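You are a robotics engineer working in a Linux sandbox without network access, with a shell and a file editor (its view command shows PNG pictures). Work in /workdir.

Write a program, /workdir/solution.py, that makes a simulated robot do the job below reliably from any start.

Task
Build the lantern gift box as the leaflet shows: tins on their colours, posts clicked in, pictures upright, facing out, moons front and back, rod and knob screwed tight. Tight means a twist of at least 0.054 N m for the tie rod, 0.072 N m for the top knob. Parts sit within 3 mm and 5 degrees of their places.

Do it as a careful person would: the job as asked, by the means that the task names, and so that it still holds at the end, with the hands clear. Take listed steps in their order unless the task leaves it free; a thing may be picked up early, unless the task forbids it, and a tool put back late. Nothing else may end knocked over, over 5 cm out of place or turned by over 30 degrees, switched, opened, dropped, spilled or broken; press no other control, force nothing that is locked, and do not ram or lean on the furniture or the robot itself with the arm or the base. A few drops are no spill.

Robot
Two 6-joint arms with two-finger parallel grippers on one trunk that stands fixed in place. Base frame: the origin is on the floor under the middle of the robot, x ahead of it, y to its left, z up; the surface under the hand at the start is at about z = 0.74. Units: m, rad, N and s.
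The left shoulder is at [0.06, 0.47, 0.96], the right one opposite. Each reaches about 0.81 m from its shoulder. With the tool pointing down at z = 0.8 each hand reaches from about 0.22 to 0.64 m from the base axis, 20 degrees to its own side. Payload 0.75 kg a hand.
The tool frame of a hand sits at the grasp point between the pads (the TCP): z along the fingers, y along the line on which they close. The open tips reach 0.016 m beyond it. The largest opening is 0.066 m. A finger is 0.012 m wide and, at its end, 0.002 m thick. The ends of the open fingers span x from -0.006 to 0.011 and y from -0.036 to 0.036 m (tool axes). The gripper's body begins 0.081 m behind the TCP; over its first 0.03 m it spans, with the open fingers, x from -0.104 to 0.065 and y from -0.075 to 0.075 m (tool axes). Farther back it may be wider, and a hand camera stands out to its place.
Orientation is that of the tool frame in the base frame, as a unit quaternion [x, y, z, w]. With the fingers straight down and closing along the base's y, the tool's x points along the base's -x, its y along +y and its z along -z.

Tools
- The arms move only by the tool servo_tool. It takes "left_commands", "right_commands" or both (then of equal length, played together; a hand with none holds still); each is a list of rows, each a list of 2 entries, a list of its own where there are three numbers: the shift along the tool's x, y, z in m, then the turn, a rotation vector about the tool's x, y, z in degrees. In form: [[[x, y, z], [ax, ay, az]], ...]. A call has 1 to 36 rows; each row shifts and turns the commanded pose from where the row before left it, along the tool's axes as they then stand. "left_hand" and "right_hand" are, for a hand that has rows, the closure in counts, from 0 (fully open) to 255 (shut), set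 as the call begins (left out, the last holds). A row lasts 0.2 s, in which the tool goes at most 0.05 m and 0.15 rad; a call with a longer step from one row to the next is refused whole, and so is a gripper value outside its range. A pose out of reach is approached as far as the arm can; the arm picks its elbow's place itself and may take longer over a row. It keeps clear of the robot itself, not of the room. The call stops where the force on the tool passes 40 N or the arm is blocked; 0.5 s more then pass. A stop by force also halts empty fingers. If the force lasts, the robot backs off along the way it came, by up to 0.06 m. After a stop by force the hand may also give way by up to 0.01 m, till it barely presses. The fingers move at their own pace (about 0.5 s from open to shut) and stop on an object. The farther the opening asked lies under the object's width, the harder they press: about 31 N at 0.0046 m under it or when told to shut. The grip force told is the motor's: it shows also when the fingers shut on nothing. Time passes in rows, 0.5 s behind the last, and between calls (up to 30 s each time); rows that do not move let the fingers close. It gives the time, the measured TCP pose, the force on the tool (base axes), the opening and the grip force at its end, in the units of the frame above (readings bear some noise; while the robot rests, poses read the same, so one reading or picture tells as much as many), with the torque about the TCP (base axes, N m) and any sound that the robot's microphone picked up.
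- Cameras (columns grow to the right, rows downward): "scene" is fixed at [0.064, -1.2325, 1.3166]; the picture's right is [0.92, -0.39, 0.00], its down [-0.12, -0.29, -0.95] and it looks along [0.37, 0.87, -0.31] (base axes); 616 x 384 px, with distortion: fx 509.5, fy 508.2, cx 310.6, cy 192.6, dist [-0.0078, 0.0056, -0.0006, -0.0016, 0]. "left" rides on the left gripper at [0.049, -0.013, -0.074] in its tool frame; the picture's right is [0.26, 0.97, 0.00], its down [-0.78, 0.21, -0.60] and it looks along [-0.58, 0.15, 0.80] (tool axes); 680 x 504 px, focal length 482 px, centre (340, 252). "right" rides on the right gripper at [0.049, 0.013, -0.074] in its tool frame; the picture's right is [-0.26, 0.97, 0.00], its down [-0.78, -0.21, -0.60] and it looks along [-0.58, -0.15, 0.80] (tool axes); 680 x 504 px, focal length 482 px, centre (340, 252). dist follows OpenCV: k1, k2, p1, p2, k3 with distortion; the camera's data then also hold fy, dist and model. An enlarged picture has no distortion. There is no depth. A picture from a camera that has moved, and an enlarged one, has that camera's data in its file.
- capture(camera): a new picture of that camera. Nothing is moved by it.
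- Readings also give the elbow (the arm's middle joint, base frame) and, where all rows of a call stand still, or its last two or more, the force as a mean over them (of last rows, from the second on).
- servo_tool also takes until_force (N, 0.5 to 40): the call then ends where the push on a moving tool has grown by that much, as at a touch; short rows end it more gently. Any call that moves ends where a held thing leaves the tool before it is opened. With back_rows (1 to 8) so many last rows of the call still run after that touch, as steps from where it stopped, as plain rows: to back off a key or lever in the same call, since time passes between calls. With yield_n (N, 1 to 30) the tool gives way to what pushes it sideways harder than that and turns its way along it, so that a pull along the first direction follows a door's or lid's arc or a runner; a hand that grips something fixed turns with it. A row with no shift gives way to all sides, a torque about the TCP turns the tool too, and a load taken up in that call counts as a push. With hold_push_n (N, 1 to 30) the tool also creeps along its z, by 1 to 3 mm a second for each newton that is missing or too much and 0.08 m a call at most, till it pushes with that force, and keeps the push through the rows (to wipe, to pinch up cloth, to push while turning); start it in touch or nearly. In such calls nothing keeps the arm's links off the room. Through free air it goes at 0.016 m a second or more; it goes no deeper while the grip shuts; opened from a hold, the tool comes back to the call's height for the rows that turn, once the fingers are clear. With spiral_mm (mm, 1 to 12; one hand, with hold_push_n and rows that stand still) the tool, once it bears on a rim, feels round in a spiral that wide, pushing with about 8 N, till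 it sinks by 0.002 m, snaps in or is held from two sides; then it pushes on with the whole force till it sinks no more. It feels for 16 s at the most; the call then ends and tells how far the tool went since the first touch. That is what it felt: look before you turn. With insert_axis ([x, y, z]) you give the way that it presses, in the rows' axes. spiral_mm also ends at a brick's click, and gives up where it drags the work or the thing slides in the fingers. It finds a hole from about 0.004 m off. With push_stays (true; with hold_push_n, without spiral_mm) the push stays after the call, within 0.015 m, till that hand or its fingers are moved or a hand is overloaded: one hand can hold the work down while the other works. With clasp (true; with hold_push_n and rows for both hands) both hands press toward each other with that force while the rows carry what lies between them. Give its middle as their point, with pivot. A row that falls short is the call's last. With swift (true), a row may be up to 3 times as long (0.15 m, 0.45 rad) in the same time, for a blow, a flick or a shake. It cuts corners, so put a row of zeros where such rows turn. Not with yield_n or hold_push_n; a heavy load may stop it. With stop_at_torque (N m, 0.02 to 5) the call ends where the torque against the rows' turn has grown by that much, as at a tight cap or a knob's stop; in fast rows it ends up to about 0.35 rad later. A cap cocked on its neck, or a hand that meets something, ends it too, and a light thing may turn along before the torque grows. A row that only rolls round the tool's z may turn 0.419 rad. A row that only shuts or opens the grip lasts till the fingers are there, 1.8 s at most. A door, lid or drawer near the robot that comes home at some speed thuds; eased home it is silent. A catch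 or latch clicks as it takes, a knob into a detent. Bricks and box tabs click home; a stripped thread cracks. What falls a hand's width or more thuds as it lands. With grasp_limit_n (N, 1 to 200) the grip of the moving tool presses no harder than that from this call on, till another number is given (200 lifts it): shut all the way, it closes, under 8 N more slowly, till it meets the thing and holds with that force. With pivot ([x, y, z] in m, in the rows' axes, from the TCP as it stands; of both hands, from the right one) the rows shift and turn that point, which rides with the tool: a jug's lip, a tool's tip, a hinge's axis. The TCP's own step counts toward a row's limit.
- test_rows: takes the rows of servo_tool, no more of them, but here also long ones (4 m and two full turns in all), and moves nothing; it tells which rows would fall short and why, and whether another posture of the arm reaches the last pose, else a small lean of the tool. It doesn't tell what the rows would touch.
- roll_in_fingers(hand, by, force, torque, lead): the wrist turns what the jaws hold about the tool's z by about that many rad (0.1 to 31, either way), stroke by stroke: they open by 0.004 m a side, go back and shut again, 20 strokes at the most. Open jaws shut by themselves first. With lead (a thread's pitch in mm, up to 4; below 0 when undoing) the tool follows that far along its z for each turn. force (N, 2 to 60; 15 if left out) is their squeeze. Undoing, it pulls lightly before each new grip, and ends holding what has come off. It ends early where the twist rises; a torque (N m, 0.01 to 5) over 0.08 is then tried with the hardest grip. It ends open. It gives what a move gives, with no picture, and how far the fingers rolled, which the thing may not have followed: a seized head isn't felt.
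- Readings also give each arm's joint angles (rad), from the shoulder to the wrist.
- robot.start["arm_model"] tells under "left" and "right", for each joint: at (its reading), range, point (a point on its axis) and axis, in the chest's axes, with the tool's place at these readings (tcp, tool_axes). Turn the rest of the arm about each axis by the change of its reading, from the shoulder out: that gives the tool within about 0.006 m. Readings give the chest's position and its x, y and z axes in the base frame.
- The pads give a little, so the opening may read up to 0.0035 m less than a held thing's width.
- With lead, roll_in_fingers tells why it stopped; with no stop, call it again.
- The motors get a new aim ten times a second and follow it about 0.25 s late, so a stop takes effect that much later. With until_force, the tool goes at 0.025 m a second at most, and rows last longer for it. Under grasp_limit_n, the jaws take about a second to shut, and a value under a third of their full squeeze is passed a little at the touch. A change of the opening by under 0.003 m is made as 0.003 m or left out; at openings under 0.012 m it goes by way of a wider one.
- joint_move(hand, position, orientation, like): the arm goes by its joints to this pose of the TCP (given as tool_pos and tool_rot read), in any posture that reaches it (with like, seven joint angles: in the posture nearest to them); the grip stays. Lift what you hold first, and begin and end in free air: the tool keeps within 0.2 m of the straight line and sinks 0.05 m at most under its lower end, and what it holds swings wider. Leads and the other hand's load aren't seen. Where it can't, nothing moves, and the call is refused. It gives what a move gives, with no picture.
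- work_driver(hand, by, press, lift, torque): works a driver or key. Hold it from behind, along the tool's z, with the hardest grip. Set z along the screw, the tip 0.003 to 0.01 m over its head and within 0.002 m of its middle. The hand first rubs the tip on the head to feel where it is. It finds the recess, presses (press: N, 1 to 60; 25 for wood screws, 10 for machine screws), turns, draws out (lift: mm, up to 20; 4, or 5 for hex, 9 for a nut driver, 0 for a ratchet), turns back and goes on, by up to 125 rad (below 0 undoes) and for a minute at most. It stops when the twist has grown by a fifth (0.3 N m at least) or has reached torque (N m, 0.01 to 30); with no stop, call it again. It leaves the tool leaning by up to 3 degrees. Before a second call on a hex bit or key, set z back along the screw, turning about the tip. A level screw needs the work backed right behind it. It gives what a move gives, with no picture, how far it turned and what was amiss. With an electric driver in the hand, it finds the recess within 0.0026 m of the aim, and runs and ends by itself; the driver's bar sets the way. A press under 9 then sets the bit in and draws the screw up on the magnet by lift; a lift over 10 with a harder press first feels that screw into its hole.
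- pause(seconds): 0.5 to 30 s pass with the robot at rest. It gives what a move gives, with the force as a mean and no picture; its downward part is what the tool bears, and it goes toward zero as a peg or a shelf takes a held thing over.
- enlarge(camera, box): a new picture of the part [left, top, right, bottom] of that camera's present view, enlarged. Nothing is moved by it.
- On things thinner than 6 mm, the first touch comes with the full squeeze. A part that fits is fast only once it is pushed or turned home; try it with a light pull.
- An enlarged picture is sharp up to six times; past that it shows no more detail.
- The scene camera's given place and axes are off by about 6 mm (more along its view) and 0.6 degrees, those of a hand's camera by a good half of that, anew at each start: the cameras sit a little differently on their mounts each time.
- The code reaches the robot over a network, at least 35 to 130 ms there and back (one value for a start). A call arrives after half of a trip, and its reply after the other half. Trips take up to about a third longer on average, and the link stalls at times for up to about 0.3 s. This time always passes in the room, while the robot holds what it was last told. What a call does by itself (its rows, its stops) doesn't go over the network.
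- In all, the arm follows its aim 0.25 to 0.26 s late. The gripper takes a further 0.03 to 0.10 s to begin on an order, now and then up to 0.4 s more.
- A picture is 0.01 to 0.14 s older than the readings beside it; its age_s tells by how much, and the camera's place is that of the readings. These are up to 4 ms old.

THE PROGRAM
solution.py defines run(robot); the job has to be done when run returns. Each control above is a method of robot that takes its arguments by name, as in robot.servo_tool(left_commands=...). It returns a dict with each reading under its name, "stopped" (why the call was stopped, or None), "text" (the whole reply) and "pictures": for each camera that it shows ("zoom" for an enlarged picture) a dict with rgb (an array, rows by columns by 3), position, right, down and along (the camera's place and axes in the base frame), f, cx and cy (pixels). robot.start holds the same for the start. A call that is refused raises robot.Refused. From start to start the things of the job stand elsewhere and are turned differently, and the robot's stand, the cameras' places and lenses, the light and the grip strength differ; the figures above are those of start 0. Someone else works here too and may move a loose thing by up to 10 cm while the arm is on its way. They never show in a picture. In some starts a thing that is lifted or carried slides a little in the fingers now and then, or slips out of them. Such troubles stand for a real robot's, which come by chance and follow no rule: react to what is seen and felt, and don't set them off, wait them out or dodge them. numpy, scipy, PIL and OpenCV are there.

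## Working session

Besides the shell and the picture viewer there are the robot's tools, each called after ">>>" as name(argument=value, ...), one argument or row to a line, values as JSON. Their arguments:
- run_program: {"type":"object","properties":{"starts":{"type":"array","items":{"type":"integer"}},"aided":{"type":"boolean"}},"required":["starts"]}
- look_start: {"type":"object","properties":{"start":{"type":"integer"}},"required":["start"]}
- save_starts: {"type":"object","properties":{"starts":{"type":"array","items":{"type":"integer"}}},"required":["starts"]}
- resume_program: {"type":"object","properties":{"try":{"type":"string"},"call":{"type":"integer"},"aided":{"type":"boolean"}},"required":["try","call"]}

Start 0 reads:
time: 0.0
left_tool_pos: [0.3402, 0.2437, 1.0344]
left_tool_rot: [0.001, 1.0, 0.006, -0.008]
left_wrist_force: [0.3, 0.9, -0.1]
left_torque: [-0.05, 0.03, -0.03]
left_opening: 0.0659
left_grasp_force: 0.1
left_joint angles: [0.679, 0.017, 0.0, 1.635, 0.0, 1.51, 0.677]
left_elbow: [0.1108, 0.429, 1.259]
right_tool_pos: [0.2787, -0.0732, 1.0663]
right_tool_rot: [-0.004, 1.0, -0.009, -0.005]
right_wrist_force: [0.5, 0.1, 0.2]
right_torque: [-0.04, 0.01, 0.0]
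right_opening: 0.0659
right_grasp_force: 0.0
right_joint angles: [1.066, 0.358, 0.0, 1.059, 0.0, 1.745, 1.059]
right_elbow: [0.138, -0.3292, 1.2201]
chest position: [-0.0, 0.0, 0.9601]
chest axes: [[1.0, 0.0, 0.0], [0.0, 1.0, 0.0], [0.0, 0.0, 1.0]]
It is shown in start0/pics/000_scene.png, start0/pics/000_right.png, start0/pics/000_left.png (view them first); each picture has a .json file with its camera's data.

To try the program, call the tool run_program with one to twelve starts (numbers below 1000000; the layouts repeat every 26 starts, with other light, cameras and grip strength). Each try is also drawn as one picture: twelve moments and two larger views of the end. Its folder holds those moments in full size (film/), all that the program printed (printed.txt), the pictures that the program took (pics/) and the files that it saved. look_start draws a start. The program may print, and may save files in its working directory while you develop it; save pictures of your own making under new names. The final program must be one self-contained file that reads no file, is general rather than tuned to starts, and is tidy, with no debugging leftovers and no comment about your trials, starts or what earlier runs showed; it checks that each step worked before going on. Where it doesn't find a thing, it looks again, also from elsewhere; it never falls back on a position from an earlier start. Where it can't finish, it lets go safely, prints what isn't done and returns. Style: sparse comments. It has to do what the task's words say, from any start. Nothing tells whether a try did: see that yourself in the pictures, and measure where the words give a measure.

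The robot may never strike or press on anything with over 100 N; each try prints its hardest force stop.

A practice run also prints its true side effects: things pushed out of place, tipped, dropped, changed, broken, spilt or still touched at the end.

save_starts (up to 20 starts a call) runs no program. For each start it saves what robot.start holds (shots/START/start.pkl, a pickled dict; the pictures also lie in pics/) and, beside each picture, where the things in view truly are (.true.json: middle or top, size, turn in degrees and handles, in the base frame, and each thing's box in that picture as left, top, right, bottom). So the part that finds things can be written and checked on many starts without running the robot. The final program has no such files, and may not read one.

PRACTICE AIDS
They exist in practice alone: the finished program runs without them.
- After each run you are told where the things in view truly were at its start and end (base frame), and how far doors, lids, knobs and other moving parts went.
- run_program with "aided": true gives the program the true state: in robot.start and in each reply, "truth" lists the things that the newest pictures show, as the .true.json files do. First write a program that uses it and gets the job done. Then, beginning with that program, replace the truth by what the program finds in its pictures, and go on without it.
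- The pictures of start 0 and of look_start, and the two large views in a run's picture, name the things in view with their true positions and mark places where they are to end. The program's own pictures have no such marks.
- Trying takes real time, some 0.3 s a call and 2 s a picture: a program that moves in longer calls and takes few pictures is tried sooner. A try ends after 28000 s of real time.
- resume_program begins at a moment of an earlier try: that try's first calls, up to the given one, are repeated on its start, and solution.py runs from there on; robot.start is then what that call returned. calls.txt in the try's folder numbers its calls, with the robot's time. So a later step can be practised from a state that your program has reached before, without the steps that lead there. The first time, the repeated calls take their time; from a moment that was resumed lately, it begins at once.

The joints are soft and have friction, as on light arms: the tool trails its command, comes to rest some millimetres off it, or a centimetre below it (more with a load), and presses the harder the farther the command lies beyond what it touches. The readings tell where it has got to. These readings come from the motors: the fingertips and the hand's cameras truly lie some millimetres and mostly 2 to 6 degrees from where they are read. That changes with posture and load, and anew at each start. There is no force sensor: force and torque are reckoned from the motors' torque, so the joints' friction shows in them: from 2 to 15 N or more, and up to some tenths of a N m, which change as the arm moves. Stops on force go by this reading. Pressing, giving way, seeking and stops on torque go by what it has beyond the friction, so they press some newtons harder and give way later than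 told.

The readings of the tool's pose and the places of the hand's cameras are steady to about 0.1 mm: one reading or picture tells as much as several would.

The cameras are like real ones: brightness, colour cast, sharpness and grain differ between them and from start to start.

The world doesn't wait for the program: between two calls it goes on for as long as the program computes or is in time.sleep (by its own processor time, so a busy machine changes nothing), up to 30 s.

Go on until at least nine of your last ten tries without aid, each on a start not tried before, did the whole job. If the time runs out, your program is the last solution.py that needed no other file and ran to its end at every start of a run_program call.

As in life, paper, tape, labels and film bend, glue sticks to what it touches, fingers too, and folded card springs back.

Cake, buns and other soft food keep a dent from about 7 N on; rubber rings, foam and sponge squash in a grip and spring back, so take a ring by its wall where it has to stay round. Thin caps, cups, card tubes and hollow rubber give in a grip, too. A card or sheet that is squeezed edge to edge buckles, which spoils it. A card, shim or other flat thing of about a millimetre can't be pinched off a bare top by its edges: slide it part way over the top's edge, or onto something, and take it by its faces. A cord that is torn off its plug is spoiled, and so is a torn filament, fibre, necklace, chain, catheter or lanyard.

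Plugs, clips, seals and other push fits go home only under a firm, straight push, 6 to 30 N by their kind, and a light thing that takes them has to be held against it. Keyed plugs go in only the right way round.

```bash
cd /workdir; ls -laR . | head -50; cat start0/pics/*.json; nproc; free -g; python3 -c "import cv2, scipy, numpy; print(cv2.__version__, scipy.__version__, numpy.__version__)"; pip list 2>/dev/null
```

```text
.:
total 16
drwxr-xr-x  4 agent agent 4096 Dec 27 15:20 .
drwxr-xr-x 22 root  root  4096 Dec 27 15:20 ..
drwxr-xr-x  2 agent agent 4096 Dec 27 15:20 pics
drwxr-xr-x  3 agent agent 4096 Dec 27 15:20 start0

./pics:
total 8
drwxr-xr-x 2 agent agent 4096 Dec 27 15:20 .
drwxr-xr-x 4 agent agent 4096 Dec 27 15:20 ..

./start0:
total 12
drwxr-xr-x 3 agent agent 4096 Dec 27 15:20 .
drwxr-xr-x 4 agent agent 4096 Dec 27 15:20 ..
drwxr-xr-x 2 agent agent 4096 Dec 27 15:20 pics

./start0/pics:
total 1208
drwxr-xr-x 2 agent agent   4096 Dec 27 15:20 .
drwxr-xr-x 3 agent agent   4096 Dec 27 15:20 ..
-rw-r--r-- 1 agent agent    197 Jan  1  1970 000_left.json
-rw-r--r-- 1 agent agent 482565 Jan  1  1970 000_left.png
-rw-r--r-- 1 agent agent    201 Jan  1  1970 000_right.json
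-rw-r--r-- 1 agent agent 432100 Jan  1  1970 000_right.png
-rw-r--r-- 1 agent agent    277 Jan  1  1970 000_scene.json
-rw-r--r-- 1 agent agent 298332 Jan  1  1970 000_scene.png
{"position": [0.2934, 0.2303, 1.1086], "right": [-0.2548, 0.9669, 0.0158], "down": [0.784, 0.1969, 0.5887], "along": [0.5661, 0.1624, -0.8082], "f": 482.1, "cx": 340.0, "cy": 252.0, "age_s": 0.017}{"position": [0.2307, -0.0598, 1.1402], "right": [0.2488, 0.9683, -0.0199], "down": [0.7822, -0.1889, 0.5937], "along": [0.5712, -0.1634, -0.8044], "f": 482.1, "cx": 340.0, "cy": 252.0, "age_s": 0.045}{"position": [0.064, -1.2325, 1.3166], "right": [0.9203, -0.3911, 0.0], "down": [-0.1225, -0.2882, -0.9497], "along": [0.3715, 0.874, -0.3132], "f": 509.5, "cx": 310.6, "cy": 192.6, "fy": 508.2, "dist": [-0.0078, 0.0056, -0.0006, -0.0016, 0], "model": "radial", "age_s": 0.031}2
               total        used        free      shared  buff/cache   available
Mem:               3           0           3           0           0           3
Swap:              0           0           0
4.12.0 1.16.1 2.3.5
```

View /workdir/start0/pics/000_scene.png

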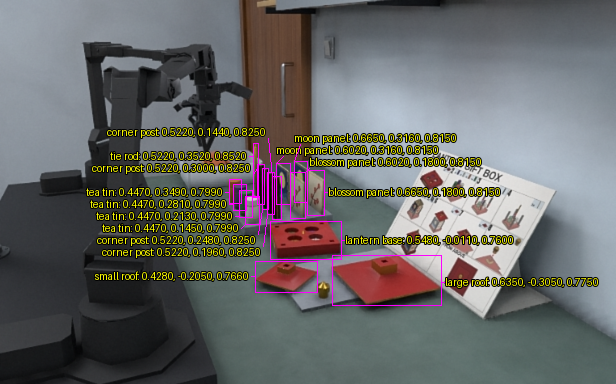

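View /workdir/start0/pics/000_right.png

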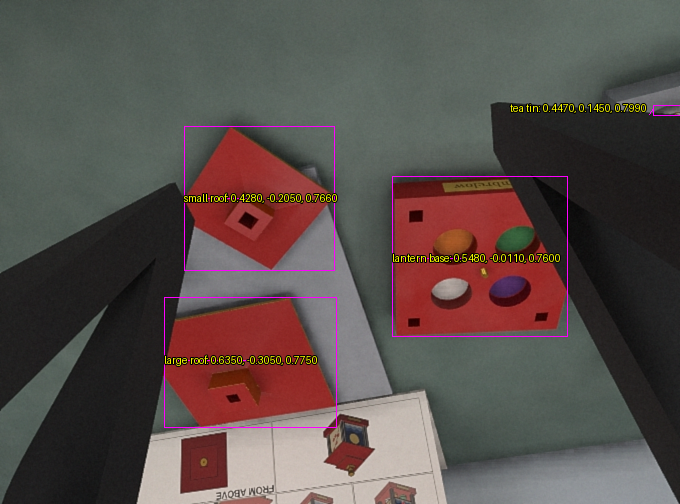

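View /workdir/start0/pics/000_left.png

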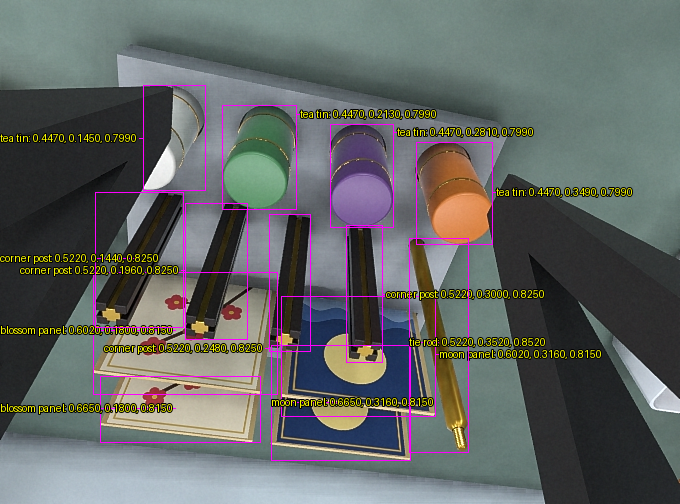

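>>> save_starts(
  starts=[0,1,2,3,4,5,6,7,8,9,10,11,12],
)

```text
shots/0: start.pkl, pics/000_scene.true.json, pics/000_right.true.json, pics/000_left.true.json
shots/1: start.pkl, pics/000_scene.true.json, pics/000_right.true.json, pics/000_left.true.json
shots/2: start.pkl, pics/000_scene.true.json, pics/000_right.true.json, pics/000_left.true.json
shots/3: start.pkl, pics/000_scene.true.json, pics/000_right.true.json, pics/000_left.true.json
shots/4: start.pkl, pics/000_scene.true.json, pics/000_right.true.json, pics/000_left.true.json
shots/5: start.pkl, pics/000_scene.true.json, pics/000_right.true.json, pics/000_left.true.json
shots/6: start.pkl, pics/000_scene.true.json, pics/000_right.true.json, pics/000_left.true.json
shots/7: start.pkl, pics/000_scene.true.json, pics/000_right.true.json, pics/000_left.true.json
shots/8: start.pkl, pics/000_scene.true.json, pics/000_right.true.json, pics/000_left.true.json
shots/9: start.pkl, pics/000_scene.true.json, pics/000_right.true.json, pics/000_left.true.json
shots/10: start.pkl, pics/000_scene.true.json, pics/000_right.true.json, pics/000_left.true.json
shots/11: start.pkl, pics/000_scene.true.json, pics/000_right.true.json, pics/000_left.true.json
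shots/12: start.pkl, pics/000_scene.true.json, pics/000_right.true.json, pics/000_left.true.json
```

>>> look_start(
  start=1,
)

```text
time: 0.0
left_tool_pos: [0.3436, 0.2379, 1.0724]
left_tool_rot: [0.001, 1.0, 0.005, -0.007]
left_wrist_force: [0.4, 0.7, 0.0]
left_torque: [0.01, -0.05, 0.02]
left_opening: 0.066
left_grasp_force: 0.0
left_joint angles: [0.686, 0.037, 0.0, 1.485, 0.0, 1.637, 0.682]
left_elbow: [0.1151, 0.4249, 1.2581]
right_tool_pos: [0.3472, -0.0533, 0.9804]
right_tool_rot: [-0.003, 1.0, -0.01, -0.008]
right_wrist_force: [0.8, 0.8, 0.1]
right_torque: [0.04, 0.01, -0.01]
right_opening: 0.066
right_grasp_force: 0.1
right_joint angles: [0.967, 0.565, 0.0, 1.009, 0.002, 1.592, 0.96]
right_elbow: [0.1801, -0.2958, 1.181]
chest position: [0.0, -0.0, 0.9601]
chest axes: [[1.0, 0.0, 0.0], [0.0, 1.0, 0.0], [0.0, 0.0, 1.0]]
pictures: runs/002_start1/pics/000_scene.png, runs/002_start1/pics/000_right.png, runs/002_start1/pics/000_left.png
```

```bash
cd /workdir; ls -R shots/0; cat shots/0/pics/000_scene.true.json; echo; python3 -c "
import pickle
d=pickle.load(open('shots/0/start.pkl','rb'))
for k,v in d.items():
    if k=='pictures':
        for c,p in v.items(): print(c,{a:(b.shape if a=='rgb' else b) for a,b in p.items()})
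    else: print(k,v)
"
```

```text
shots/0:
pics
start.pkl

shots/0/pics:
000_left.json
000_left.png
000_left.true.json
000_right.json
000_right.png
000_right.true.json
000_scene.json
000_scene.png
000_scene.true.json
{"time_s": 0.0, "things": [{"name": "lantern base", "centre": [0.548, -0.011, 0.76], "size": [0.17, 0.17, 0.041], "yaw": -102.0, "tilt": 0, "foot_top_z": [0.74, 0.781], "box": [270, 221, 341, 259]}, {"name": "tea tin", "centre": [0.447, 0.213, 0.799], "size": [0.04, 0.04, 0.084], "yaw": -90.0, "tilt": 0, "foot_top_z": [0.757, 0.841], "box": [239, 190, 252, 217]}, {"name": "tea tin", "centre": [0.447, 0.349, 0.799], "size": [0.04, 0.04, 0.084], "yaw": -90.0, "tilt": 0, "foot_top_z": [0.757, 0.841], "box": [229, 179, 241, 203]}, {"name": "tea tin", "centre": [0.447, 0.145, 0.799], "size": [0.04, 0.04, 0.084], "yaw": -90.0, "tilt": 0, "foot_top_z": [0.757, 0.841], "box": [245, 196, 259, 224]}, {"name": "tea tin", "centre": [0.447, 0.281, 0.799], "size": [0.04, 0.04, 0.084], "yaw": -90.0, "tilt": 0, "foot_top_z": [0.757, 0.841], "box": [233, 184, 246, 210]}, {"name": "moon panel", "centre": [0.602, 0.316, 0.815], "size": [0.121, 0.003, 0.128], "yaw": -90.0, "tilt": 0, "foot_top_z": [0.751, 0.879], "box": [276, 163, 290, 204]}, {"name": "blossom panel", "centre": [0.602, 0.18, 0.815], "size": [0.121, 0.003, 0.128], "yaw": -90.0, "tilt": 0, "foot_top_z": [0.751, 0.879], "box": [290, 172, 305, 218]}, {"name": "moon panel", "centre": [0.665, 0.316, 0.815], "size": [0.121, 0.003, 0.128], "yaw": -90.0, "tilt": 3, "foot_top_z": [0.751, 0.879], "box": [294, 161, 307, 202]}, {"name": "blossom panel", "centre": [0.665, 0.18, 0.815], "size": [0.121, 0.003, 0.128], "yaw": -90.0, "tilt": 3, "foot_top_z": [0.751, 0.879], "box": [307, 170, 324, 215]}, {"name": "large roof",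 "centre": [0.635, -0.305, 0.775], "size": [0.188, 0.188, 0.052], "yaw": -91.0, "tilt": 0, "foot_top_z": [0.749, 0.801], "box": [332, 255, 441, 305]}, {"name": "small roof", "centre": [0.428, -0.205, 0.766], "size": [0.108, 0.108, 0.035], "yaw": 127.0, "tilt": 0, "foot_top_z": [0.749, 0.784], "box": [255, 261, 317, 292]}, {"name": "corner post", "centre": [0.522, 0.3, 0.825], "size": [0.018, 0.018, 0.144], "yaw": -90.0, "tilt": 0, "foot_top_z": [0.753, 0.897], "box": [257, 164, 264, 204]}, {"name": "corner post", "centre": [0.522, 0.248, 0.825], "size": [0.018, 0.018, 0.144], "yaw": -90.0, "tilt": 0, "foot_top_z": [0.753, 0.897], "box": [262, 168, 268, 209]}, {"name": "corner post", "centre": [0.522, 0.196, 0.825], "size": [0.018, 0.018, 0.144], "yaw": -90.0, "tilt": 0, "foot_top_z": [0.753, 0.897], "box": [267, 172, 274, 214]}, {"name": "corner post", "centre": [0.522, 0.144, 0.825], "size": [0.018, 0.018, 0.144], "yaw": -90.0, "tilt": 0, "foot_top_z": [0.753, 0.897], "box": [272, 176, 281, 219]}, {"name": "tie rod", "centre": [0.522, 0.352, 0.852], "size": [0.012, 0.012, 0.214], "yaw": -90.0, "tilt": 0, "foot_top_z": [0.745, 0.958], "box": [253, 143, 258, 197]}]}
stopped None
text time: 0.0
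left_tool_pos: [0.3402, 0.2437, 1.0344]
left_tool_rot: [0.001, 1.0, 0.006, -0.008]
left_wrist_force: [0.3, 0.9, -0.1]
left_torque: [-0.05, 0.03, -0.03]
left_opening: 0.0659
left_grasp_force: 0.1
left_joint angles: [0.679, 0.017, 0.0, 1.635, 0.0, 1.51, 0.677]
left_elbow: [0.1108, 0.429, 1.259]
right_tool_pos: [0.2787, -0.0732, 1.0663]
right_tool_rot: [-0.004, 1.0, -0.009, -0.005]
right_wrist_force: [0.5, 0.1, 0.2]
right_torque: [-0.04, 0.01, 0.0]
right_opening: 0.0659
right_grasp_force: 0.0
right_joint angles: [1.066, 0.358, 0.0, 1.059, 0.0, 1.745, 1.059]
right_elbow: [0.138, -0.3292, 1.2201]
chest position: [-0.0, 0.0, 0.9601]
chest axes: [[1.0, 0.0, 0.0], [0.0, 1.0, 0.0], [0.0, 0.0, 1.0]]
time 0.0
left_tool_pos [0.3402, 0.2437, 1.0344]
left_tool_rot [0.001, 1.0, 0.006, -0.008]
left_wrist_force [0.3, 0.9, -0.1]
left_torque [-0.05, 0.03, -0.03]
left_opening 0.0659
left_grasp_force 0.1
left_joint angles [0.679, 0.017, 0.0, 1.635, 0.0, 1.51, 0.677]
left_elbow [0.1108, 0.429, 1.259]
right_tool_pos [0.2787, -0.0732, 1.0663]
right_tool_rot [-0.004, 1.0, -0.009, -0.005]
right_wrist_force [0.5, 0.1, 0.2]
right_torque [-0.04, 0.01, 0.0]
right_opening 0.0659
right_grasp_force 0.0
right_joint angles [1.066, 0.358, 0.0, 1.059, 0.0, 1.745, 1.059]
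right_elbow [0.138, -0.3292, 1.2201]
chest position [-0.0, 0.0, 0.9601]
chest axes [[1.0, 0.0, 0.0], [0.0, 1.0, 0.0], [0.0, 0.0, 1.0]]
scene {'position': array([ 0.064 , -1.2325,  1.3166]), 'right': array([ 0.9203, -0.3911,  0.    ]), 'down': array([-0.1225, -0.2882, -0.9497]), 'along': array([ 0.3715,  0.874 , -0.3132]), 'f': 509.5, 'cx': 310.6, 'cy': 192.6, 'fy': 508.2, 'dist': array([-0.0078,  0.0056, -0.0006, -0.0016,  0.    ]), 'model': 'radial', 'age_s': 0.031, 'rgb': (384, 616, 3)}
right {'position': array([ 0.2307, -0.0598,  1.1402]), 'right': array([ 0.2488,  0.9683, -0.0199]), 'down': array([ 0.7822, -0.1889,  0.5937]), 'along': array([ 0.5712, -0.1634, -0.8044]), 'f': 482.1, 'cx': 340.0, 'cy': 252.0, 'age_s': 0.045, 'rgb': (504, 680, 3)}
left {'position': array([0.2934, 0.2303, 1.1086]), 'right': array([-0.2548,  0.9669,  0.0158]), 'down': array([0.784 , 0.1969, 0.5887]), 'along': array([ 0.5661,  0.1624, -0.8082]), 'f': 482.1, 'cx': 340.0, 'cy': 252.0, 'age_s': 0.017, 'rgb': (504, 680, 3)}
arm_model {'left': {'at': [0.67911, 0.01815, 0.0, 1.63468, 0.0, 1.50884, 0.67701], 'range': [[-3.05433, 3.05433], [-1.81514, 1.22173], [0.0, 0.0], [0.03491, 3.10669], [-3.05433, 3.05433], [-1.8326, 2.19911], [-3.05433, 3.05433]], 'point': [[0.06, 0.47, -0.048], [0.06, 0.47, 0.0], [0.06, 0.47, 0.0], [0.1106, 0.4292, 0.2989], [0.2657, 0.304, 0.2825], [0.3432, 0.2414, 0.2742], [0.3416, 0.2427, 0.1695]], 'axis': [[0.0, 0.0, -1.0], [0.6281, 0.7781, 0.0], [0.0, 0.0, 0.0], [0.6281, 0.7781, 0.0], [-0.7755, 0.626, 0.0821], [0.6281, 0.7781, 0.0001], [0.0157, -0.0128, 0.9998]], 'slides': [False, False, False, False, False, False, False], 'tcp': [0.3402, 0.2439, 0.0745], 'tool_axes': [[-0.9999, 0.0013, 0.0149], [0.0014, 0.9999, 0.0127], [-0.0149, 0.0128, -0.9998]]}, 'right': {'at': [1.06692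, 0.35797, 0.0, 1.05854, 0.00052, 1.74603, 1.05907], 'range': [[-3.05433, 3.05433], [-1.81514, 1.22173], [0.0, 0.0], [0.03491, 3.10669], [-3.05433, 3.05433], [-1.8326, 2.19911], [-3.05433, 3.05433]], 'point': [[0.06, -0.47, -0.0481], [0.06, -0.47, 0.0], [0.06, -0.47, 0.0], [0.1377, -0.3291, 0.2601], [0.2331, -0.1561, 0.2909], [0.2808, -0.0695, 0.3062], [0.2797, -0.0714, 0.2015]], 'axis': [[0.0, 0.0, 1.0], [-0.8757, 0.4828, 0.0], [0.0, 0.0, 0.0], [-0.8757, 0.4828, 0.0], [0.4771, 0.8653, 0.1537], [-0.8757, 0.4828, 0.0005], [-0.0105, -0.0181, -0.9998]], 'slides': [False, False, False, False, False, False, False], 'tcp': [0.2788, -0.0731, 0.1065], 'tool_axes': [[-0.9999, -0.0071, 0.0099], [-0.0073, 0.9998, -0.018], [-0.0097, -0.0181, -0.9998]]}}
```

View /workdir/runs/002_start1/pics/000_scene.png

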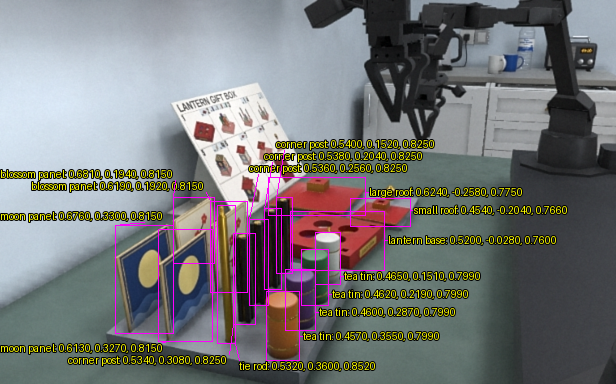

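```bash
cd /workdir; mkdir -p tmp; cat > tmp/mont.py <<'E'
import pickle, numpy as np, cv2, sys, json
from PIL import Image
def mont(ims, cols, path, scale=1.0):
    h=max(i.shape[0] for i in ims); w=max(i.shape[1] for i in ims)
    rows=(len(ims)+cols-1)//cols
    M=np.zeros((rows*h,cols*w,3),np.uint8)
    for k,i in enumerate(ims):
        M[k//cols*h:k//cols*h+i.shape[0],k%cols*w:k%cols*w+i.shape[1]]=i
    if scale!=1: M=cv2.resize(M,None,fx=scale,fy=scale,interpolation=cv2.INTER_AREA)
    Image.fromarray(M).save(path)
if __name__=='__main__':
    ims=[]
    for s in range(12):
        d=pickle.load(open(f'shots/{s}/start.pkl','rb'))
        ims.append(d['pictures']['scene']['rgb'])
        p=d['pictures']['scene']; print(s,p['position'],p['along'],p['f'],p['rgb'].shape, d['pictures']['left']['f'], d['pictures']['right']['f'], d['left_tool_pos'], d['right_tool_pos'], d['chest position'])
    mont(ims,3,'tmp/m.png')
E
python3 tmp/mont.py
```

```text
0 [ 0.064  -1.2325  1.3166] [ 0.3715  0.874  -0.3132] 509.5 (384, 616, 3) 482.1 482.1 [0.3402, 0.2437, 1.0344] [0.2787, -0.0732, 1.0663] [-0.0, 0.0, 0.9601]
1 [0.2295 0.8708 1.1696] [ 0.3213 -0.8905 -0.3222] 509.5 (384, 616, 3) 482.1 482.1 [0.3436, 0.2379, 1.0724] [0.3472, -0.0533, 0.9804] [0.0, -0.0, 0.9601]
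2 [0.1192 0.8376 1.2041] [ 0.451  -0.8186 -0.3556] 509.5 (384, 616, 3) 482.1 482.1 [0.4503, 0.376, 1.0528] [0.2819, -0.0612, 1.056] [0.0001, -0.0, 0.96]
3 [0.2018 0.8138 1.2748] [ 0.3324 -0.8216 -0.463 ] 509.5 (384, 616, 3) 482.1 482.1 [0.3655, 0.2027, 1.0388] [0.3362, -0.1047, 0.9818] [-0.0001, -0.0001, 0.9601]
4 [ 0.1294 -1.2558  1.293 ] [ 0.3219  0.8919 -0.3177] 509.5 (384, 616, 3) 482.1 482.1 [0.3692, 0.2971, 1.0373] [0.2803, -0.0693, 1.0534] [0.0, 0.0001, 0.96]
5 [-0.8069 -1.1076  1.5016] [ 0.7032  0.6277 -0.334 ] 509.5 (384, 616, 3) 482.1 482.1 [0.2774, 0.7613, 1.0649] [0.3432, -0.0783, 0.9808] [0.0, -0.0, 0.9601]
6 [ 0.0258 -1.2517  1.457 ] [ 0.3966  0.7966 -0.4563] 509.5 (384, 616, 3) 482.1 482.1 [0.3118, 0.168, 1.0842] [0.3143, -0.1619, 1.0915] [-0.0001, 0.0, 0.96]
7 [ 0.1737 -0.9573  1.3397] [ 0.4053  0.7886 -0.4625] 509.5 (384, 616, 3) 482.1 482.1 [0.3291, 0.7126, 1.0254] [0.3753, -0.1824, 1.0109] [0.0, -0.0001, 0.9598]
8 [0.124  0.8125 1.2269] [ 0.4312 -0.8147 -0.3878] 509.5 (384, 616, 3) 482.1 482.1 [0.3057, 0.1786, 1.1029] [0.34, -0.0928, 1.0021] [0.0, -0.0, 0.9599]
9 [0.0046 1.1212 1.3325] [ 0.4009 -0.8445 -0.3551] 509.5 (384, 616, 3) 482.1 482.1 [0.3022, 0.1847, 1.0746] [0.3436, -0.0733, 0.9809] [-0.0001, -0.0001, 0.9601]
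10 [ 0.026  -0.8338  1.2506] [ 0.5905  0.7209 -0.3628] 509.5 (384, 616, 3) 482.1 482.1 [0.2751, 0.7637, 1.0804] [0.2848, -0.0424, 1.066] [-0.0, -0.0001, 0.96]
11 [ 0.2104 -1.3496  1.3167] [ 0.2674  0.9063 -0.3272] 509.5 (384, 616, 3) 482.1 482.1 [0.3252, 0.7151, 0.9735] [0.2649, -0.1161, 1.0752] [0.0003, -0.0, 0.96]
```

View /workdir/tmp/m.png

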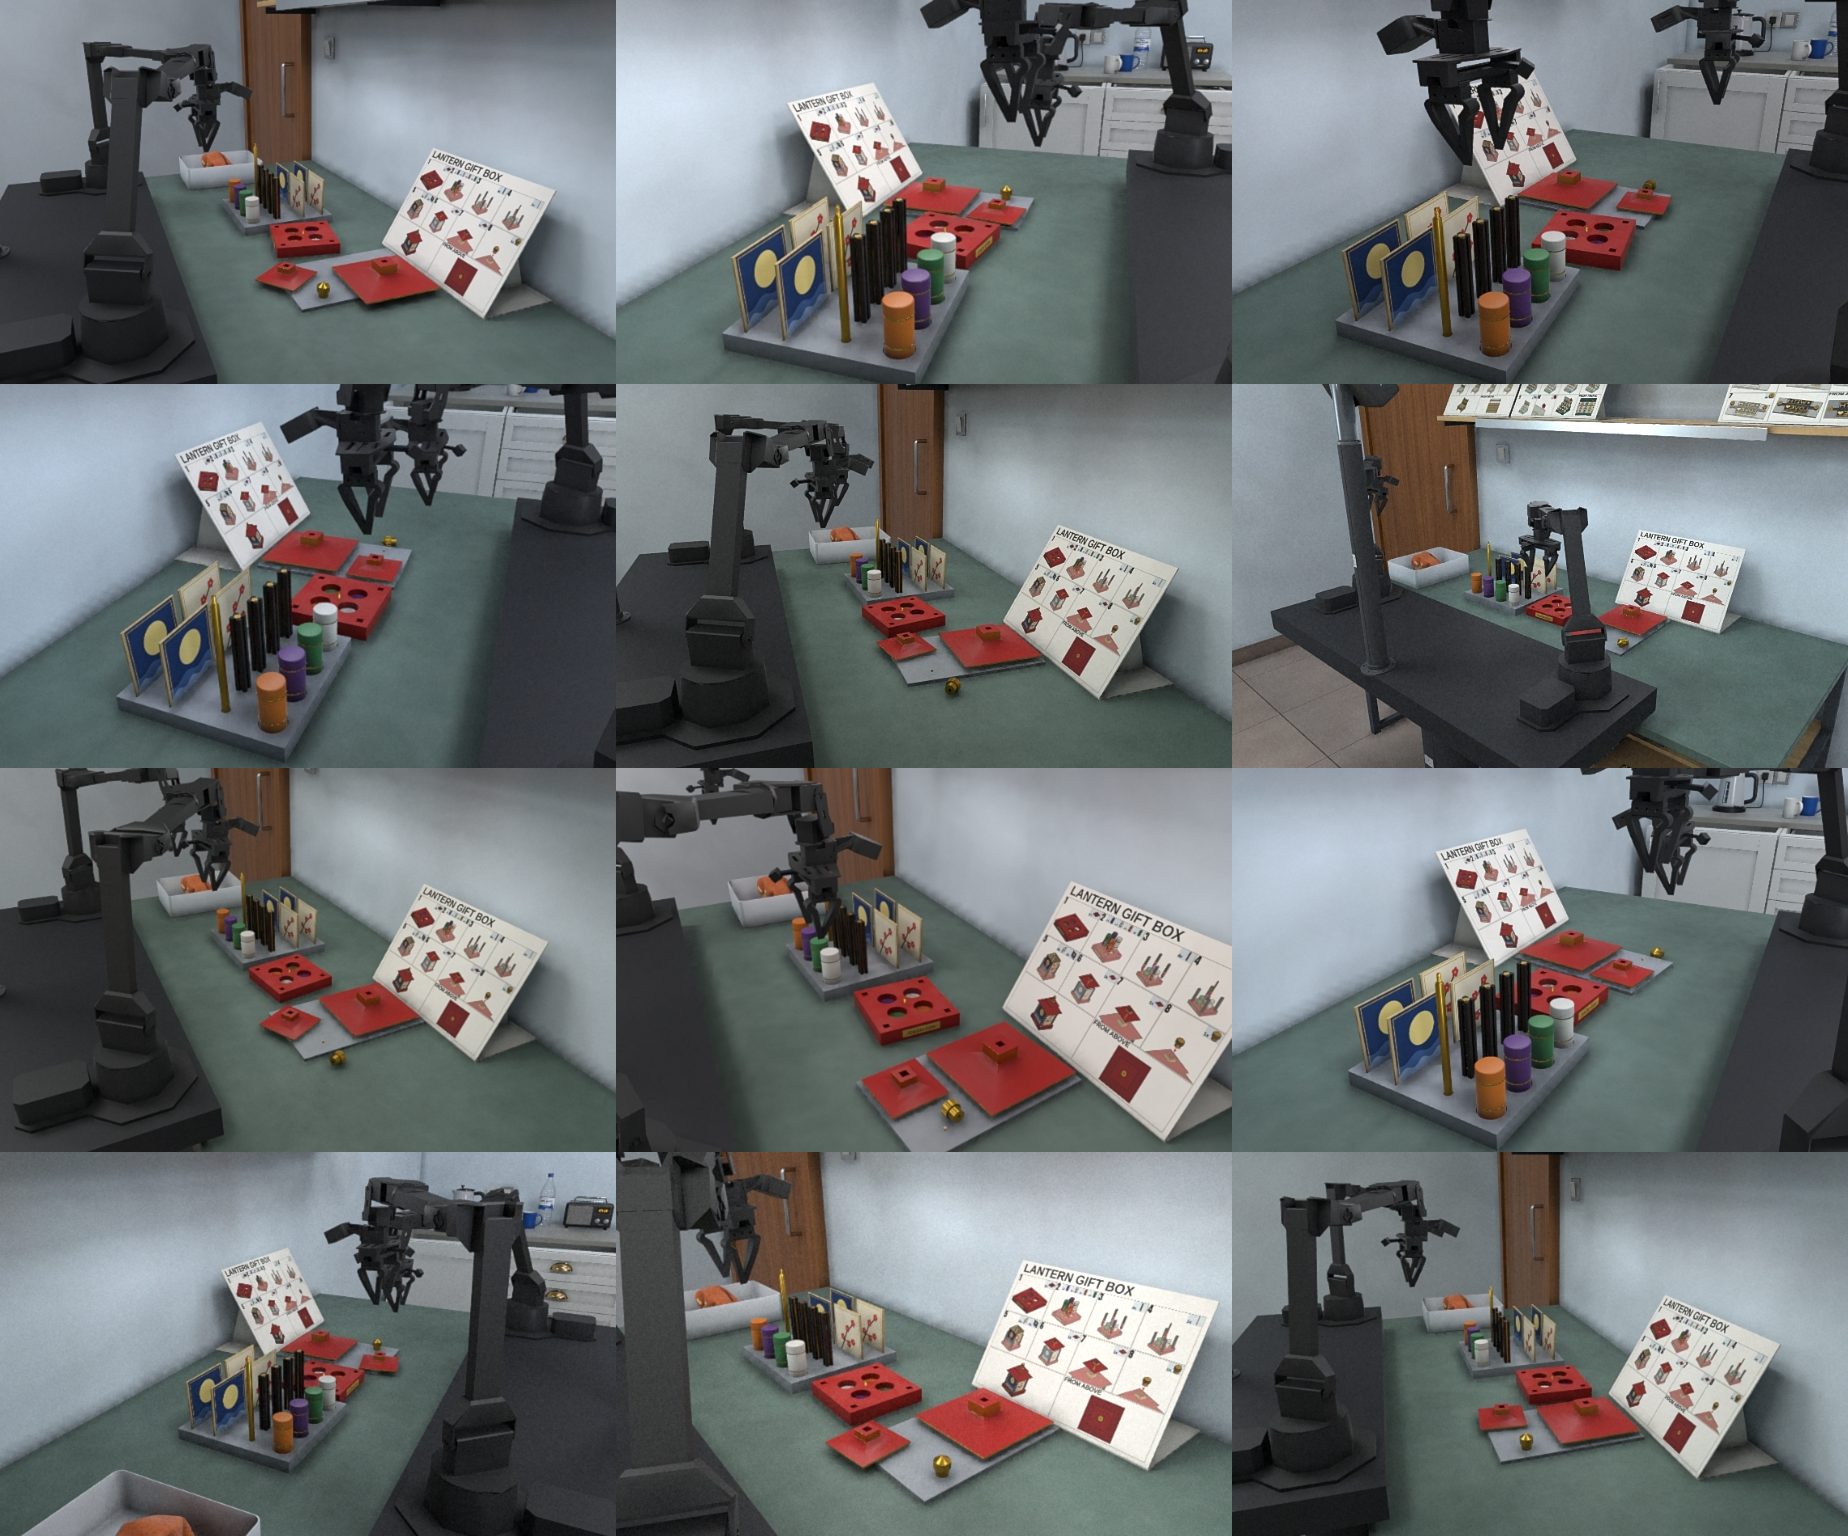

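>>> save_starts(
  starts=[13,14,15,16,17,18,19,20,21,22,23,24,25],
)

```text
shots/13: start.pkl, pics/000_scene.true.json, pics/000_right.true.json, pics/000_left.true.json
shots/14: start.pkl, pics/000_scene.true.json, pics/000_right.true.json, pics/000_left.true.json
shots/15: start.pkl, pics/000_scene.true.json, pics/000_right.true.json, pics/000_left.true.json
shots/16: start.pkl, pics/000_scene.true.json, pics/000_right.true.json, pics/000_left.true.json
shots/17: start.pkl, pics/000_scene.true.json, pics/000_right.true.json, pics/000_left.true.json
shots/18: start.pkl, pics/000_scene.true.json, pics/000_right.true.json, pics/000_left.true.json
shots/19: start.pkl, pics/000_scene.true.json, pics/000_right.true.json, pics/000_left.true.json
shots/20: start.pkl, pics/000_scene.true.json, pics/000_right.true.json, pics/000_left.true.json
shots/21: start.pkl, pics/000_scene.true.json, pics/000_right.true.json, pics/000_left.true.json
shots/22: start.pkl, pics/000_scene.true.json, pics/000_right.true.json, pics/000_left.true.json
shots/23: start.pkl, pics/000_scene.true.json, pics/000_right.true.json, pics/000_left.true.json
shots/24: start.pkl, pics/000_scene.true.json, pics/000_right.true.json, pics/000_left.true.json
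shots/25: start.pkl, pics/000_scene.true.json, pics/000_right.true.json, pics/000_left.true.json
```

```bash
cd /workdir; cat > tmp/tab.py <<'E'
import json,glob
for s in range(26):
    T={}
    for f in glob.glob(f'shots/{s}/pics/*.true.json'):
        for t in json.load(open(f))['things']:
            T[(t['name'],tuple(t['centre']))]=t
    print('==',s)
    by={}
    for (n,c),t in sorted(T.items()):
        by.setdefault(n,[]).append(t)
    for n,l in by.items():
        if n in('tea tin','corner post'):
            print('  ',n,len(l),l[0]['centre'],l[0]['yaw'],[t['tilt'] for t in l])
        elif 'panel' in n:
            print('  ',n,[(t['centre'],t['yaw'],t['tilt']) for t in l])
        else:
            for t in l: print('  ',n,t['centre'],t['size'],t['yaw'],t['tilt'],t['foot_top_z'], {k:v for k,v in t.items() if k not in ('name','centre','size','yaw','tilt','foot_top_z','box')} or '')
E
python3 tmp/tab.py | head -130
python3 - <<'E'
import sys; sys.path.insert(0,'tmp')
from mont import *
ims=[]
for s in range(12,26):
    d=pickle.load(open(f'shots/{s}/start.pkl','rb'))
    ims.append(d['pictures']['scene']['rgb'])
mont(ims,3,'tmp/m.png')
E
```

```text
== 0
   blossom panel [([0.602, 0.18, 0.815], -90.0, 0), ([0.665, 0.18, 0.815], -90.0, 3)]
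   corner post 4 [0.522, 0.144, 0.825] -90.0 [0, 0, 0, 0]
   lantern base [0.548, -0.011, 0.76] [0.17, 0.17, 0.041] -102.0 0 [0.74, 0.781] 
   large roof [0.635, -0.305, 0.775] [0.188, 0.188, 0.052] -91.0 0 [0.749, 0.801] 
   moon panel [([0.602, 0.316, 0.815], -90.0, 0), ([0.665, 0.316, 0.815], -90.0, 3)]
   small roof [0.428, -0.205, 0.766] [0.108, 0.108, 0.035] 127.0 0 [0.749, 0.784] 
   tea tin 4 [0.447, 0.145, 0.799] -90.0 [0, 0, 0, 0]
   tie rod [0.522, 0.352, 0.852] [0.012, 0.012, 0.214] -90.0 0 [0.745, 0.958] 
== 1
   blossom panel [([0.619, 0.192, 0.815], -88.0, 0), ([0.681, 0.194, 0.815], -88.0, 3)]
   corner post 4 [0.534, 0.308, 0.825] -88.0 [0, 0, 0, 0]
   lantern base [0.52, -0.028, 0.76] [0.17, 0.17, 0.041] -99.0 0 [0.74, 0.781] 
   large roof [0.624, -0.258, 0.775] [0.188, 0.188, 0.052] -91.0 0 [0.749, 0.801] 
   moon panel [([0.613, 0.327, 0.815], -88.0, 0), ([0.676, 0.33, 0.815], -88.0, 3)]
   small roof [0.454, -0.204, 0.766] [0.108, 0.108, 0.035] -7.0 0 [0.749, 0.784] 
   tea tin 4 [0.457, 0.355, 0.799] -88.0 [0, 0, 0, 0]
   tie rod [0.532, 0.36, 0.852] [0.012, 0.012, 0.214] -88.0 0 [0.745, 0.958] 
== 2
   blossom panel [([0.622, 0.209, 0.815], -85.0, 0), ([0.684, 0.215, 0.815], -85.0, 3)]
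   corner post 4 [0.531, 0.321, 0.825] -85.0 [0, 0, 0, 0]
   lantern base [0.49, -0.017, 0.76] [0.17, 0.17, 0.041] 10.0 0 [0.74, 0.781] 
   large roof [0.64, -0.245, 0.775] [0.188, 0.188, 0.052] -90.0 0 [0.749, 0.801] 
   moon panel [([0.609, 0.345, 0.815], -85.0, 0), ([0.672, 0.351, 0.815], -85.0, 2)]
   small roof [0.448, -0.253, 0.766] [0.108, 0.108, 0.035] 6.0 0 [0.749, 0.784] 
   tea tin 4 [0.452, 0.364, 0.799] -85.0 [0, 0, 0, 0]
   tie rod [0.526, 0.373, 0.852] [0.012, 0.012, 0.214] -85.0 0 [0.745, 0.958] 
== 3
   blossom panel [([0.607, 0.176, 0.815], -90.0, 0), ([0.67, 0.176, 0.815], -90.0, 3)]
   corner post 4 [0.527, 0.141, 0.825] -90.0 [0, 0, 0, 0]
   lantern base [0.481, -0.016, 0.76] [0.17, 0.17, 0.041] 88.0 0 [0.74, 0.781] 
   large roof [0.63, -0.24, 0.775] [0.188, 0.188, 0.052] -89.0 0 [0.749, 0.801] 
   moon panel [([0.608, 0.312, 0.815], -90.0, 0), ([0.67, 0.312, 0.815], -90.0, 2)]
   small roof [0.459, -0.202, 0.766] [0.108, 0.108, 0.035] -89.0 0 [0.749, 0.784] 
   tea tin 4 [0.452, 0.143, 0.799] -90.0 [0, 0, 0, 0]
   tie rod [0.528, 0.349, 0.852] [0.012, 0.012, 0.214] -90.0 0 [0.745, 0.958] 
== 4
   blossom panel [([0.602, 0.195, 0.815], -87.0, 0), ([0.665, 0.198, 0.815], -87.0, 3)]
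   corner post 4 [0.515, 0.31, 0.825] -87.0 [0, 0, 0, 0]
   lantern base [0.49, -0.005, 0.76] [0.17, 0.17, 0.041] -169.0 0 [0.74, 0.781] 
   large roof [0.632, -0.247, 0.775] [0.188, 0.188, 0.052] -91.0 0 [0.749, 0.801] 
   moon panel [([0.594, 0.33, 0.815], -87.0, 0), ([0.657, 0.334, 0.815], -87.0, 2)]
   small roof [0.444, -0.188, 0.766] [0.108, 0.108, 0.035] -79.0 0 [0.749, 0.784] 
   tea tin 4 [0.438, 0.355, 0.799] -87.0 [0, 0, 0, 0]
   tie rod [0.512, 0.362, 0.852] [0.012, 0.012, 0.214] -87.0 0 [0.745, 0.958] 
== 5
   blossom panel [([0.599, 0.183, 0.815], -89.0, 0), ([0.661, 0.184, 0.815], -89.0, 3)]
   corner post 4 [0.517, 0.302, 0.825] -89.0 [0, 0, 0, 0]
   lantern base [0.53, 0.003, 0.76] [0.17, 0.17, 0.041] -87.0 0 [0.74, 0.781] 
   large roof [0.629, -0.247, 0.775] [0.188, 0.188, 0.052] -89.0 0 [0.749, 0.801] 
   moon panel [([0.597, 0.319, 0.815], -89.0, 0), ([0.659, 0.32, 0.815], -89.0, 3)]
   small roof [0.446, -0.189, 0.766] [0.108, 0.108, 0.035] 146.0 0 [0.749, 0.784] 
   tea tin 4 [0.441, 0.351, 0.799] -89.0 [0, 0, 0, 0]
   tie rod [0.516, 0.354, 0.852] [0.012, 0.012, 0.214] -89.0 0 [0.745, 0.958] 
== 6
   blossom panel [([0.618, 0.089, 0.815], -87.0, 0), ([0.681, 0.091, 0.815], -87.0, 3)]
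   corner post 4 [0.533, 0.205, 0.825] -87.0 [0, 0, 0, 0]
   lantern base [0.529, -0.109, 0.76] [0.17, 0.17, 0.041] -172.0 0 [0.74, 0.781] 
   large roof [0.64, -0.345, 0.775] [0.188, 0.188, 0.052] -90.0 0 [0.749, 0.801] 
   moon panel [([0.612, 0.224, 0.815], -87.0, 0), ([0.675, 0.227, 0.815], -87.0, 2)]
   small roof [0.438, -0.314, 0.766] [0.108, 0.108, 0.035] 117.0 0 [0.749, 0.784] 
   tea tin 4 [0.456, 0.251, 0.799] -87.0 [0, 0, 0, 0]
   tie rod [0.531, 0.257, 0.852] [0.012, 0.012, 0.214] -87.0 0 [0.745, 0.958] 
== 7
   blossom panel [([0.607, 0.089, 0.815], -87.0, 0), ([0.67, 0.092, 0.815], -87.0, 3)]
   corner post 4 [0.521, 0.205, 0.825] -87.0 [0, 0, 0, 0]
   lantern base [0.556, -0.121, 0.76] [0.17, 0.17, 0.041] -3.0 0 [0.74, 0.781] 
   large roof [0.624, -0.365, 0.775] [0.188, 0.188, 0.052] -84.0 0 [0.749, 0.801] 
   moon panel [([0.601, 0.225, 0.815], -87.0, 0), ([0.663, 0.228, 0.815], -87.0, 2)]
   small roof [0.451, -0.34, 0.766] [0.108, 0.108, 0.035] -84.0 0 [0.749, 0.784] 
   tea tin 4 [0.444, 0.252, 0.799] -87.0 [0, 0, 0, 0]
   tie rod [0.519, 0.257, 0.852] [0.012, 0.012, 0.214] -87.0 0 [0.745, 0.958] 
== 8
   blossom panel [([0.602, 0.183, 0.815], -92.0, 0), ([0.665, 0.18, 0.815], -92.0, 3)]
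   corner post 4 [0.521, 0.15, 0.825] -92.0 [0, 0, 0, 0]
   lantern base [0.543, -0.003, 0.76] [0.17, 0.17, 0.041] -96.0 0 [0.74, 0.781] 
   large roof [0.62, -0.26, 0.775] [0.188, 0.188, 0.052] -100.0 0 [0.749, 0.801] 
   moon panel [([0.608, 0.319, 0.815], -92.0, 0), ([0.67, 0.316, 0.815], -92.0, 3)]
   small roof [0.46, -0.19, 0.766] [0.108, 0.108, 0.035] -100.0 0 [0.749, 0.784] 
   tea tin 4 [0.446, 0.155, 0.799] -92.0 [0, 0, 0, 0]
   tie rod [0.529, 0.358, 0.852] [0.012, 0.012, 0.214] -92.0 0 [0.745, 0.958] 
== 9
   blossom panel [([0.595, 0.173, 0.815], -92.0, 0), ([0.658, 0.171, 0.815], -92.0, 3)]
   corner post 4 [0.514, 0.139, 0.825] -92.0 [0, 0, 0, 0]
   lantern base [0.516, -0.007, 0.76] [0.17, 0.17, 0.041] -91.0 0 [0.74, 0.781] 
   large roof [0.637, -0.246, 0.775] [0.188, 0.188, 0.052] -91.0 0 [0.749, 0.801] 
   moon panel [([0.599, 0.309, 0.815], -92.0, 0), ([0.662, 0.307, 0.815], -92.0, 3)]
   small roof [0.422, -0.196, 0.766] [0.108, 0.108, 0.035] -167.0 0 [0.749, 0.784] 
   tea tin 4 [0.44, 0.143, 0.799] -92.0 [0, 0, 0, 0]
   tie rod [0.52, 0.347, 0.852] [0.012, 0.012, 0.214] -92.0 0 [0.745, 0.958] 
== 10
   blossom panel [([0.61, 0.192, 0.815], -90.0, 0), ([0.673, 0.192, 0.815], -90.0, 3)]
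   corner post 4 [0.53, 0.156, 0.825] -90.0 [0, 0, 0, 0]
   lantern base [0.533, 0.0, 0.76] [0.17, 0.17, 0.041] 88.0 0 [0.74, 0.781] 
   large roof [0.64, -0.245, 0.775] [0.188, 0.188, 0.052] -90.0 0 [0.749, 0.801] 
   moon panel [([0.61, 0.328, 0.815], -90.0, 0), ([0.673, 0.328, 0.815], -90.0, 2)]
   small roof [0.428, -0.168, 0.766] [0.108, 0.108, 0.035] 96.0 0 [0.749, 0.784] 
   tea tin 4 [0.455, 0.158, 0.799] -90.0 [0, 0, 0, 0]
   tie rod [0.53, 0.364, 0.852] [0.012, 0.012, 0.214] -90.0 0 [0.745, 0.958] 
== 11
   blossom panel [([0.61, 0.092, 0.815], -90.0, 0), ([0.673, 0.092, 0.815], -90.0, 3)]
   corner post 4 [0.53, 0.056, 0.825] -90.0 [0, 0, 0, 0]
   lantern base [0.616, -0.118, 0.76] [0.17, 0.17, 0.041] 177.0 0 [0.74, 0.781] 
   large roof [0.625, -0.343, 0.775] [0.188, 0.188, 0.052] -89.0 0 [0.749, 0.801] 
   moon panel [([0.61, 0.228, 0.815], -90.0, 0), ([0.673, 0.228, 0.815], -90.0, 2)]
   small roof [0.44, -0.27, 0.766] [0.108, 0.108, 0.035] 84.0 0 [0.749, 0.784] 
   tea tin 4 [0.455, 0.058, 0.799] -90.0 [0, 0, 0, 0]
   tie rod [0.53, 0.264, 0.852] [0.012, 0.012, 0.214] -90.0 0 [0.745, 0.958] 
== 12
   blossom panel [([0.625, 0.097, 0.815], -87.0, 0), ([0.687, 0.099, 0.815], -87.0, 3)]
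   corner post 4 [0.539, 0.213, 0.825] -87.0 [0, 0, 0, 0]
   lantern base [0.492, -0.101, 0.76] [0.17, 0.17, 0.041] -102.0 0 [0.74, 0.781] 
   large roof [0.593, -0.395, 0.775] [0.188, 0.188, 0.052] 89.0 0 [0.749, 0.801] 
   moon panel [([0.619, 0.232, 0.815], -87.0, 0), ([0.681, 0.235, 0.815], -87.0, 2)]
   small roof [0.426, -0.298, 0.766] [0.108, 0.108, 0.035] 99.0 0 [0.749, 0.784] 
   tea tin 4 [0.462, 0.26, 0.799] -87.0 [0, 0, 0, 0]
   tie rod [0.537, 0.265, 0.852] [0.012, 0.012, 0.214] -87.0 0 [0.745, 0.958] 
== 13
   blossom panel [([0.625, 0.099, 0.815], -84.0, 0), ([0.688, 0.105, 0.815], -84.0, 3)]
   corner post 4 [0.534, 0.211, 0.825] -84.0 [0, 0, 0, 0]
   lantern base [0.492, -0.108, 0.76] [0.17, 0.17, 0.041] 11.0 0 [0.74, 0.781] 
   large roof [0.625, -0.344, 0.775] [0.188, 0.188, 0.052] -90.0 0 [0.749, 0.801] 
   moon panel [([0.612, 0.234, 0.815], -84.0, 0), ([0.674, 0.24, 0.815], -84.0, 2)]
   small roof [0.426, -0.327, 0.766] [0.108, 0.108, 0.035] 176.0 0 [0.749, 0.784] 
   tea tin 4 [0.454, 0.253, 0.799] -84.0 [0, 0, 0, 0]
   tie rod [0.529, 0.262, 0.852] [0.012, 0.012, 0.214] -84.0 0 [0.745, 0.958] 
== 14
   blossom panel [([0.622, 0.083, 0.815], -94.0, 0), ([0.685, 0.079, 0.815], -94.0, 3)]
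   corner post 4 [0.54, 0.053, 0.825] -94.0 [0, 0, 0, 0]
   lantern base [0.5, -0.122, 0.76] [0.17, 0.17, 0.041] 83.0 0 [0.74, 0.781] 
```

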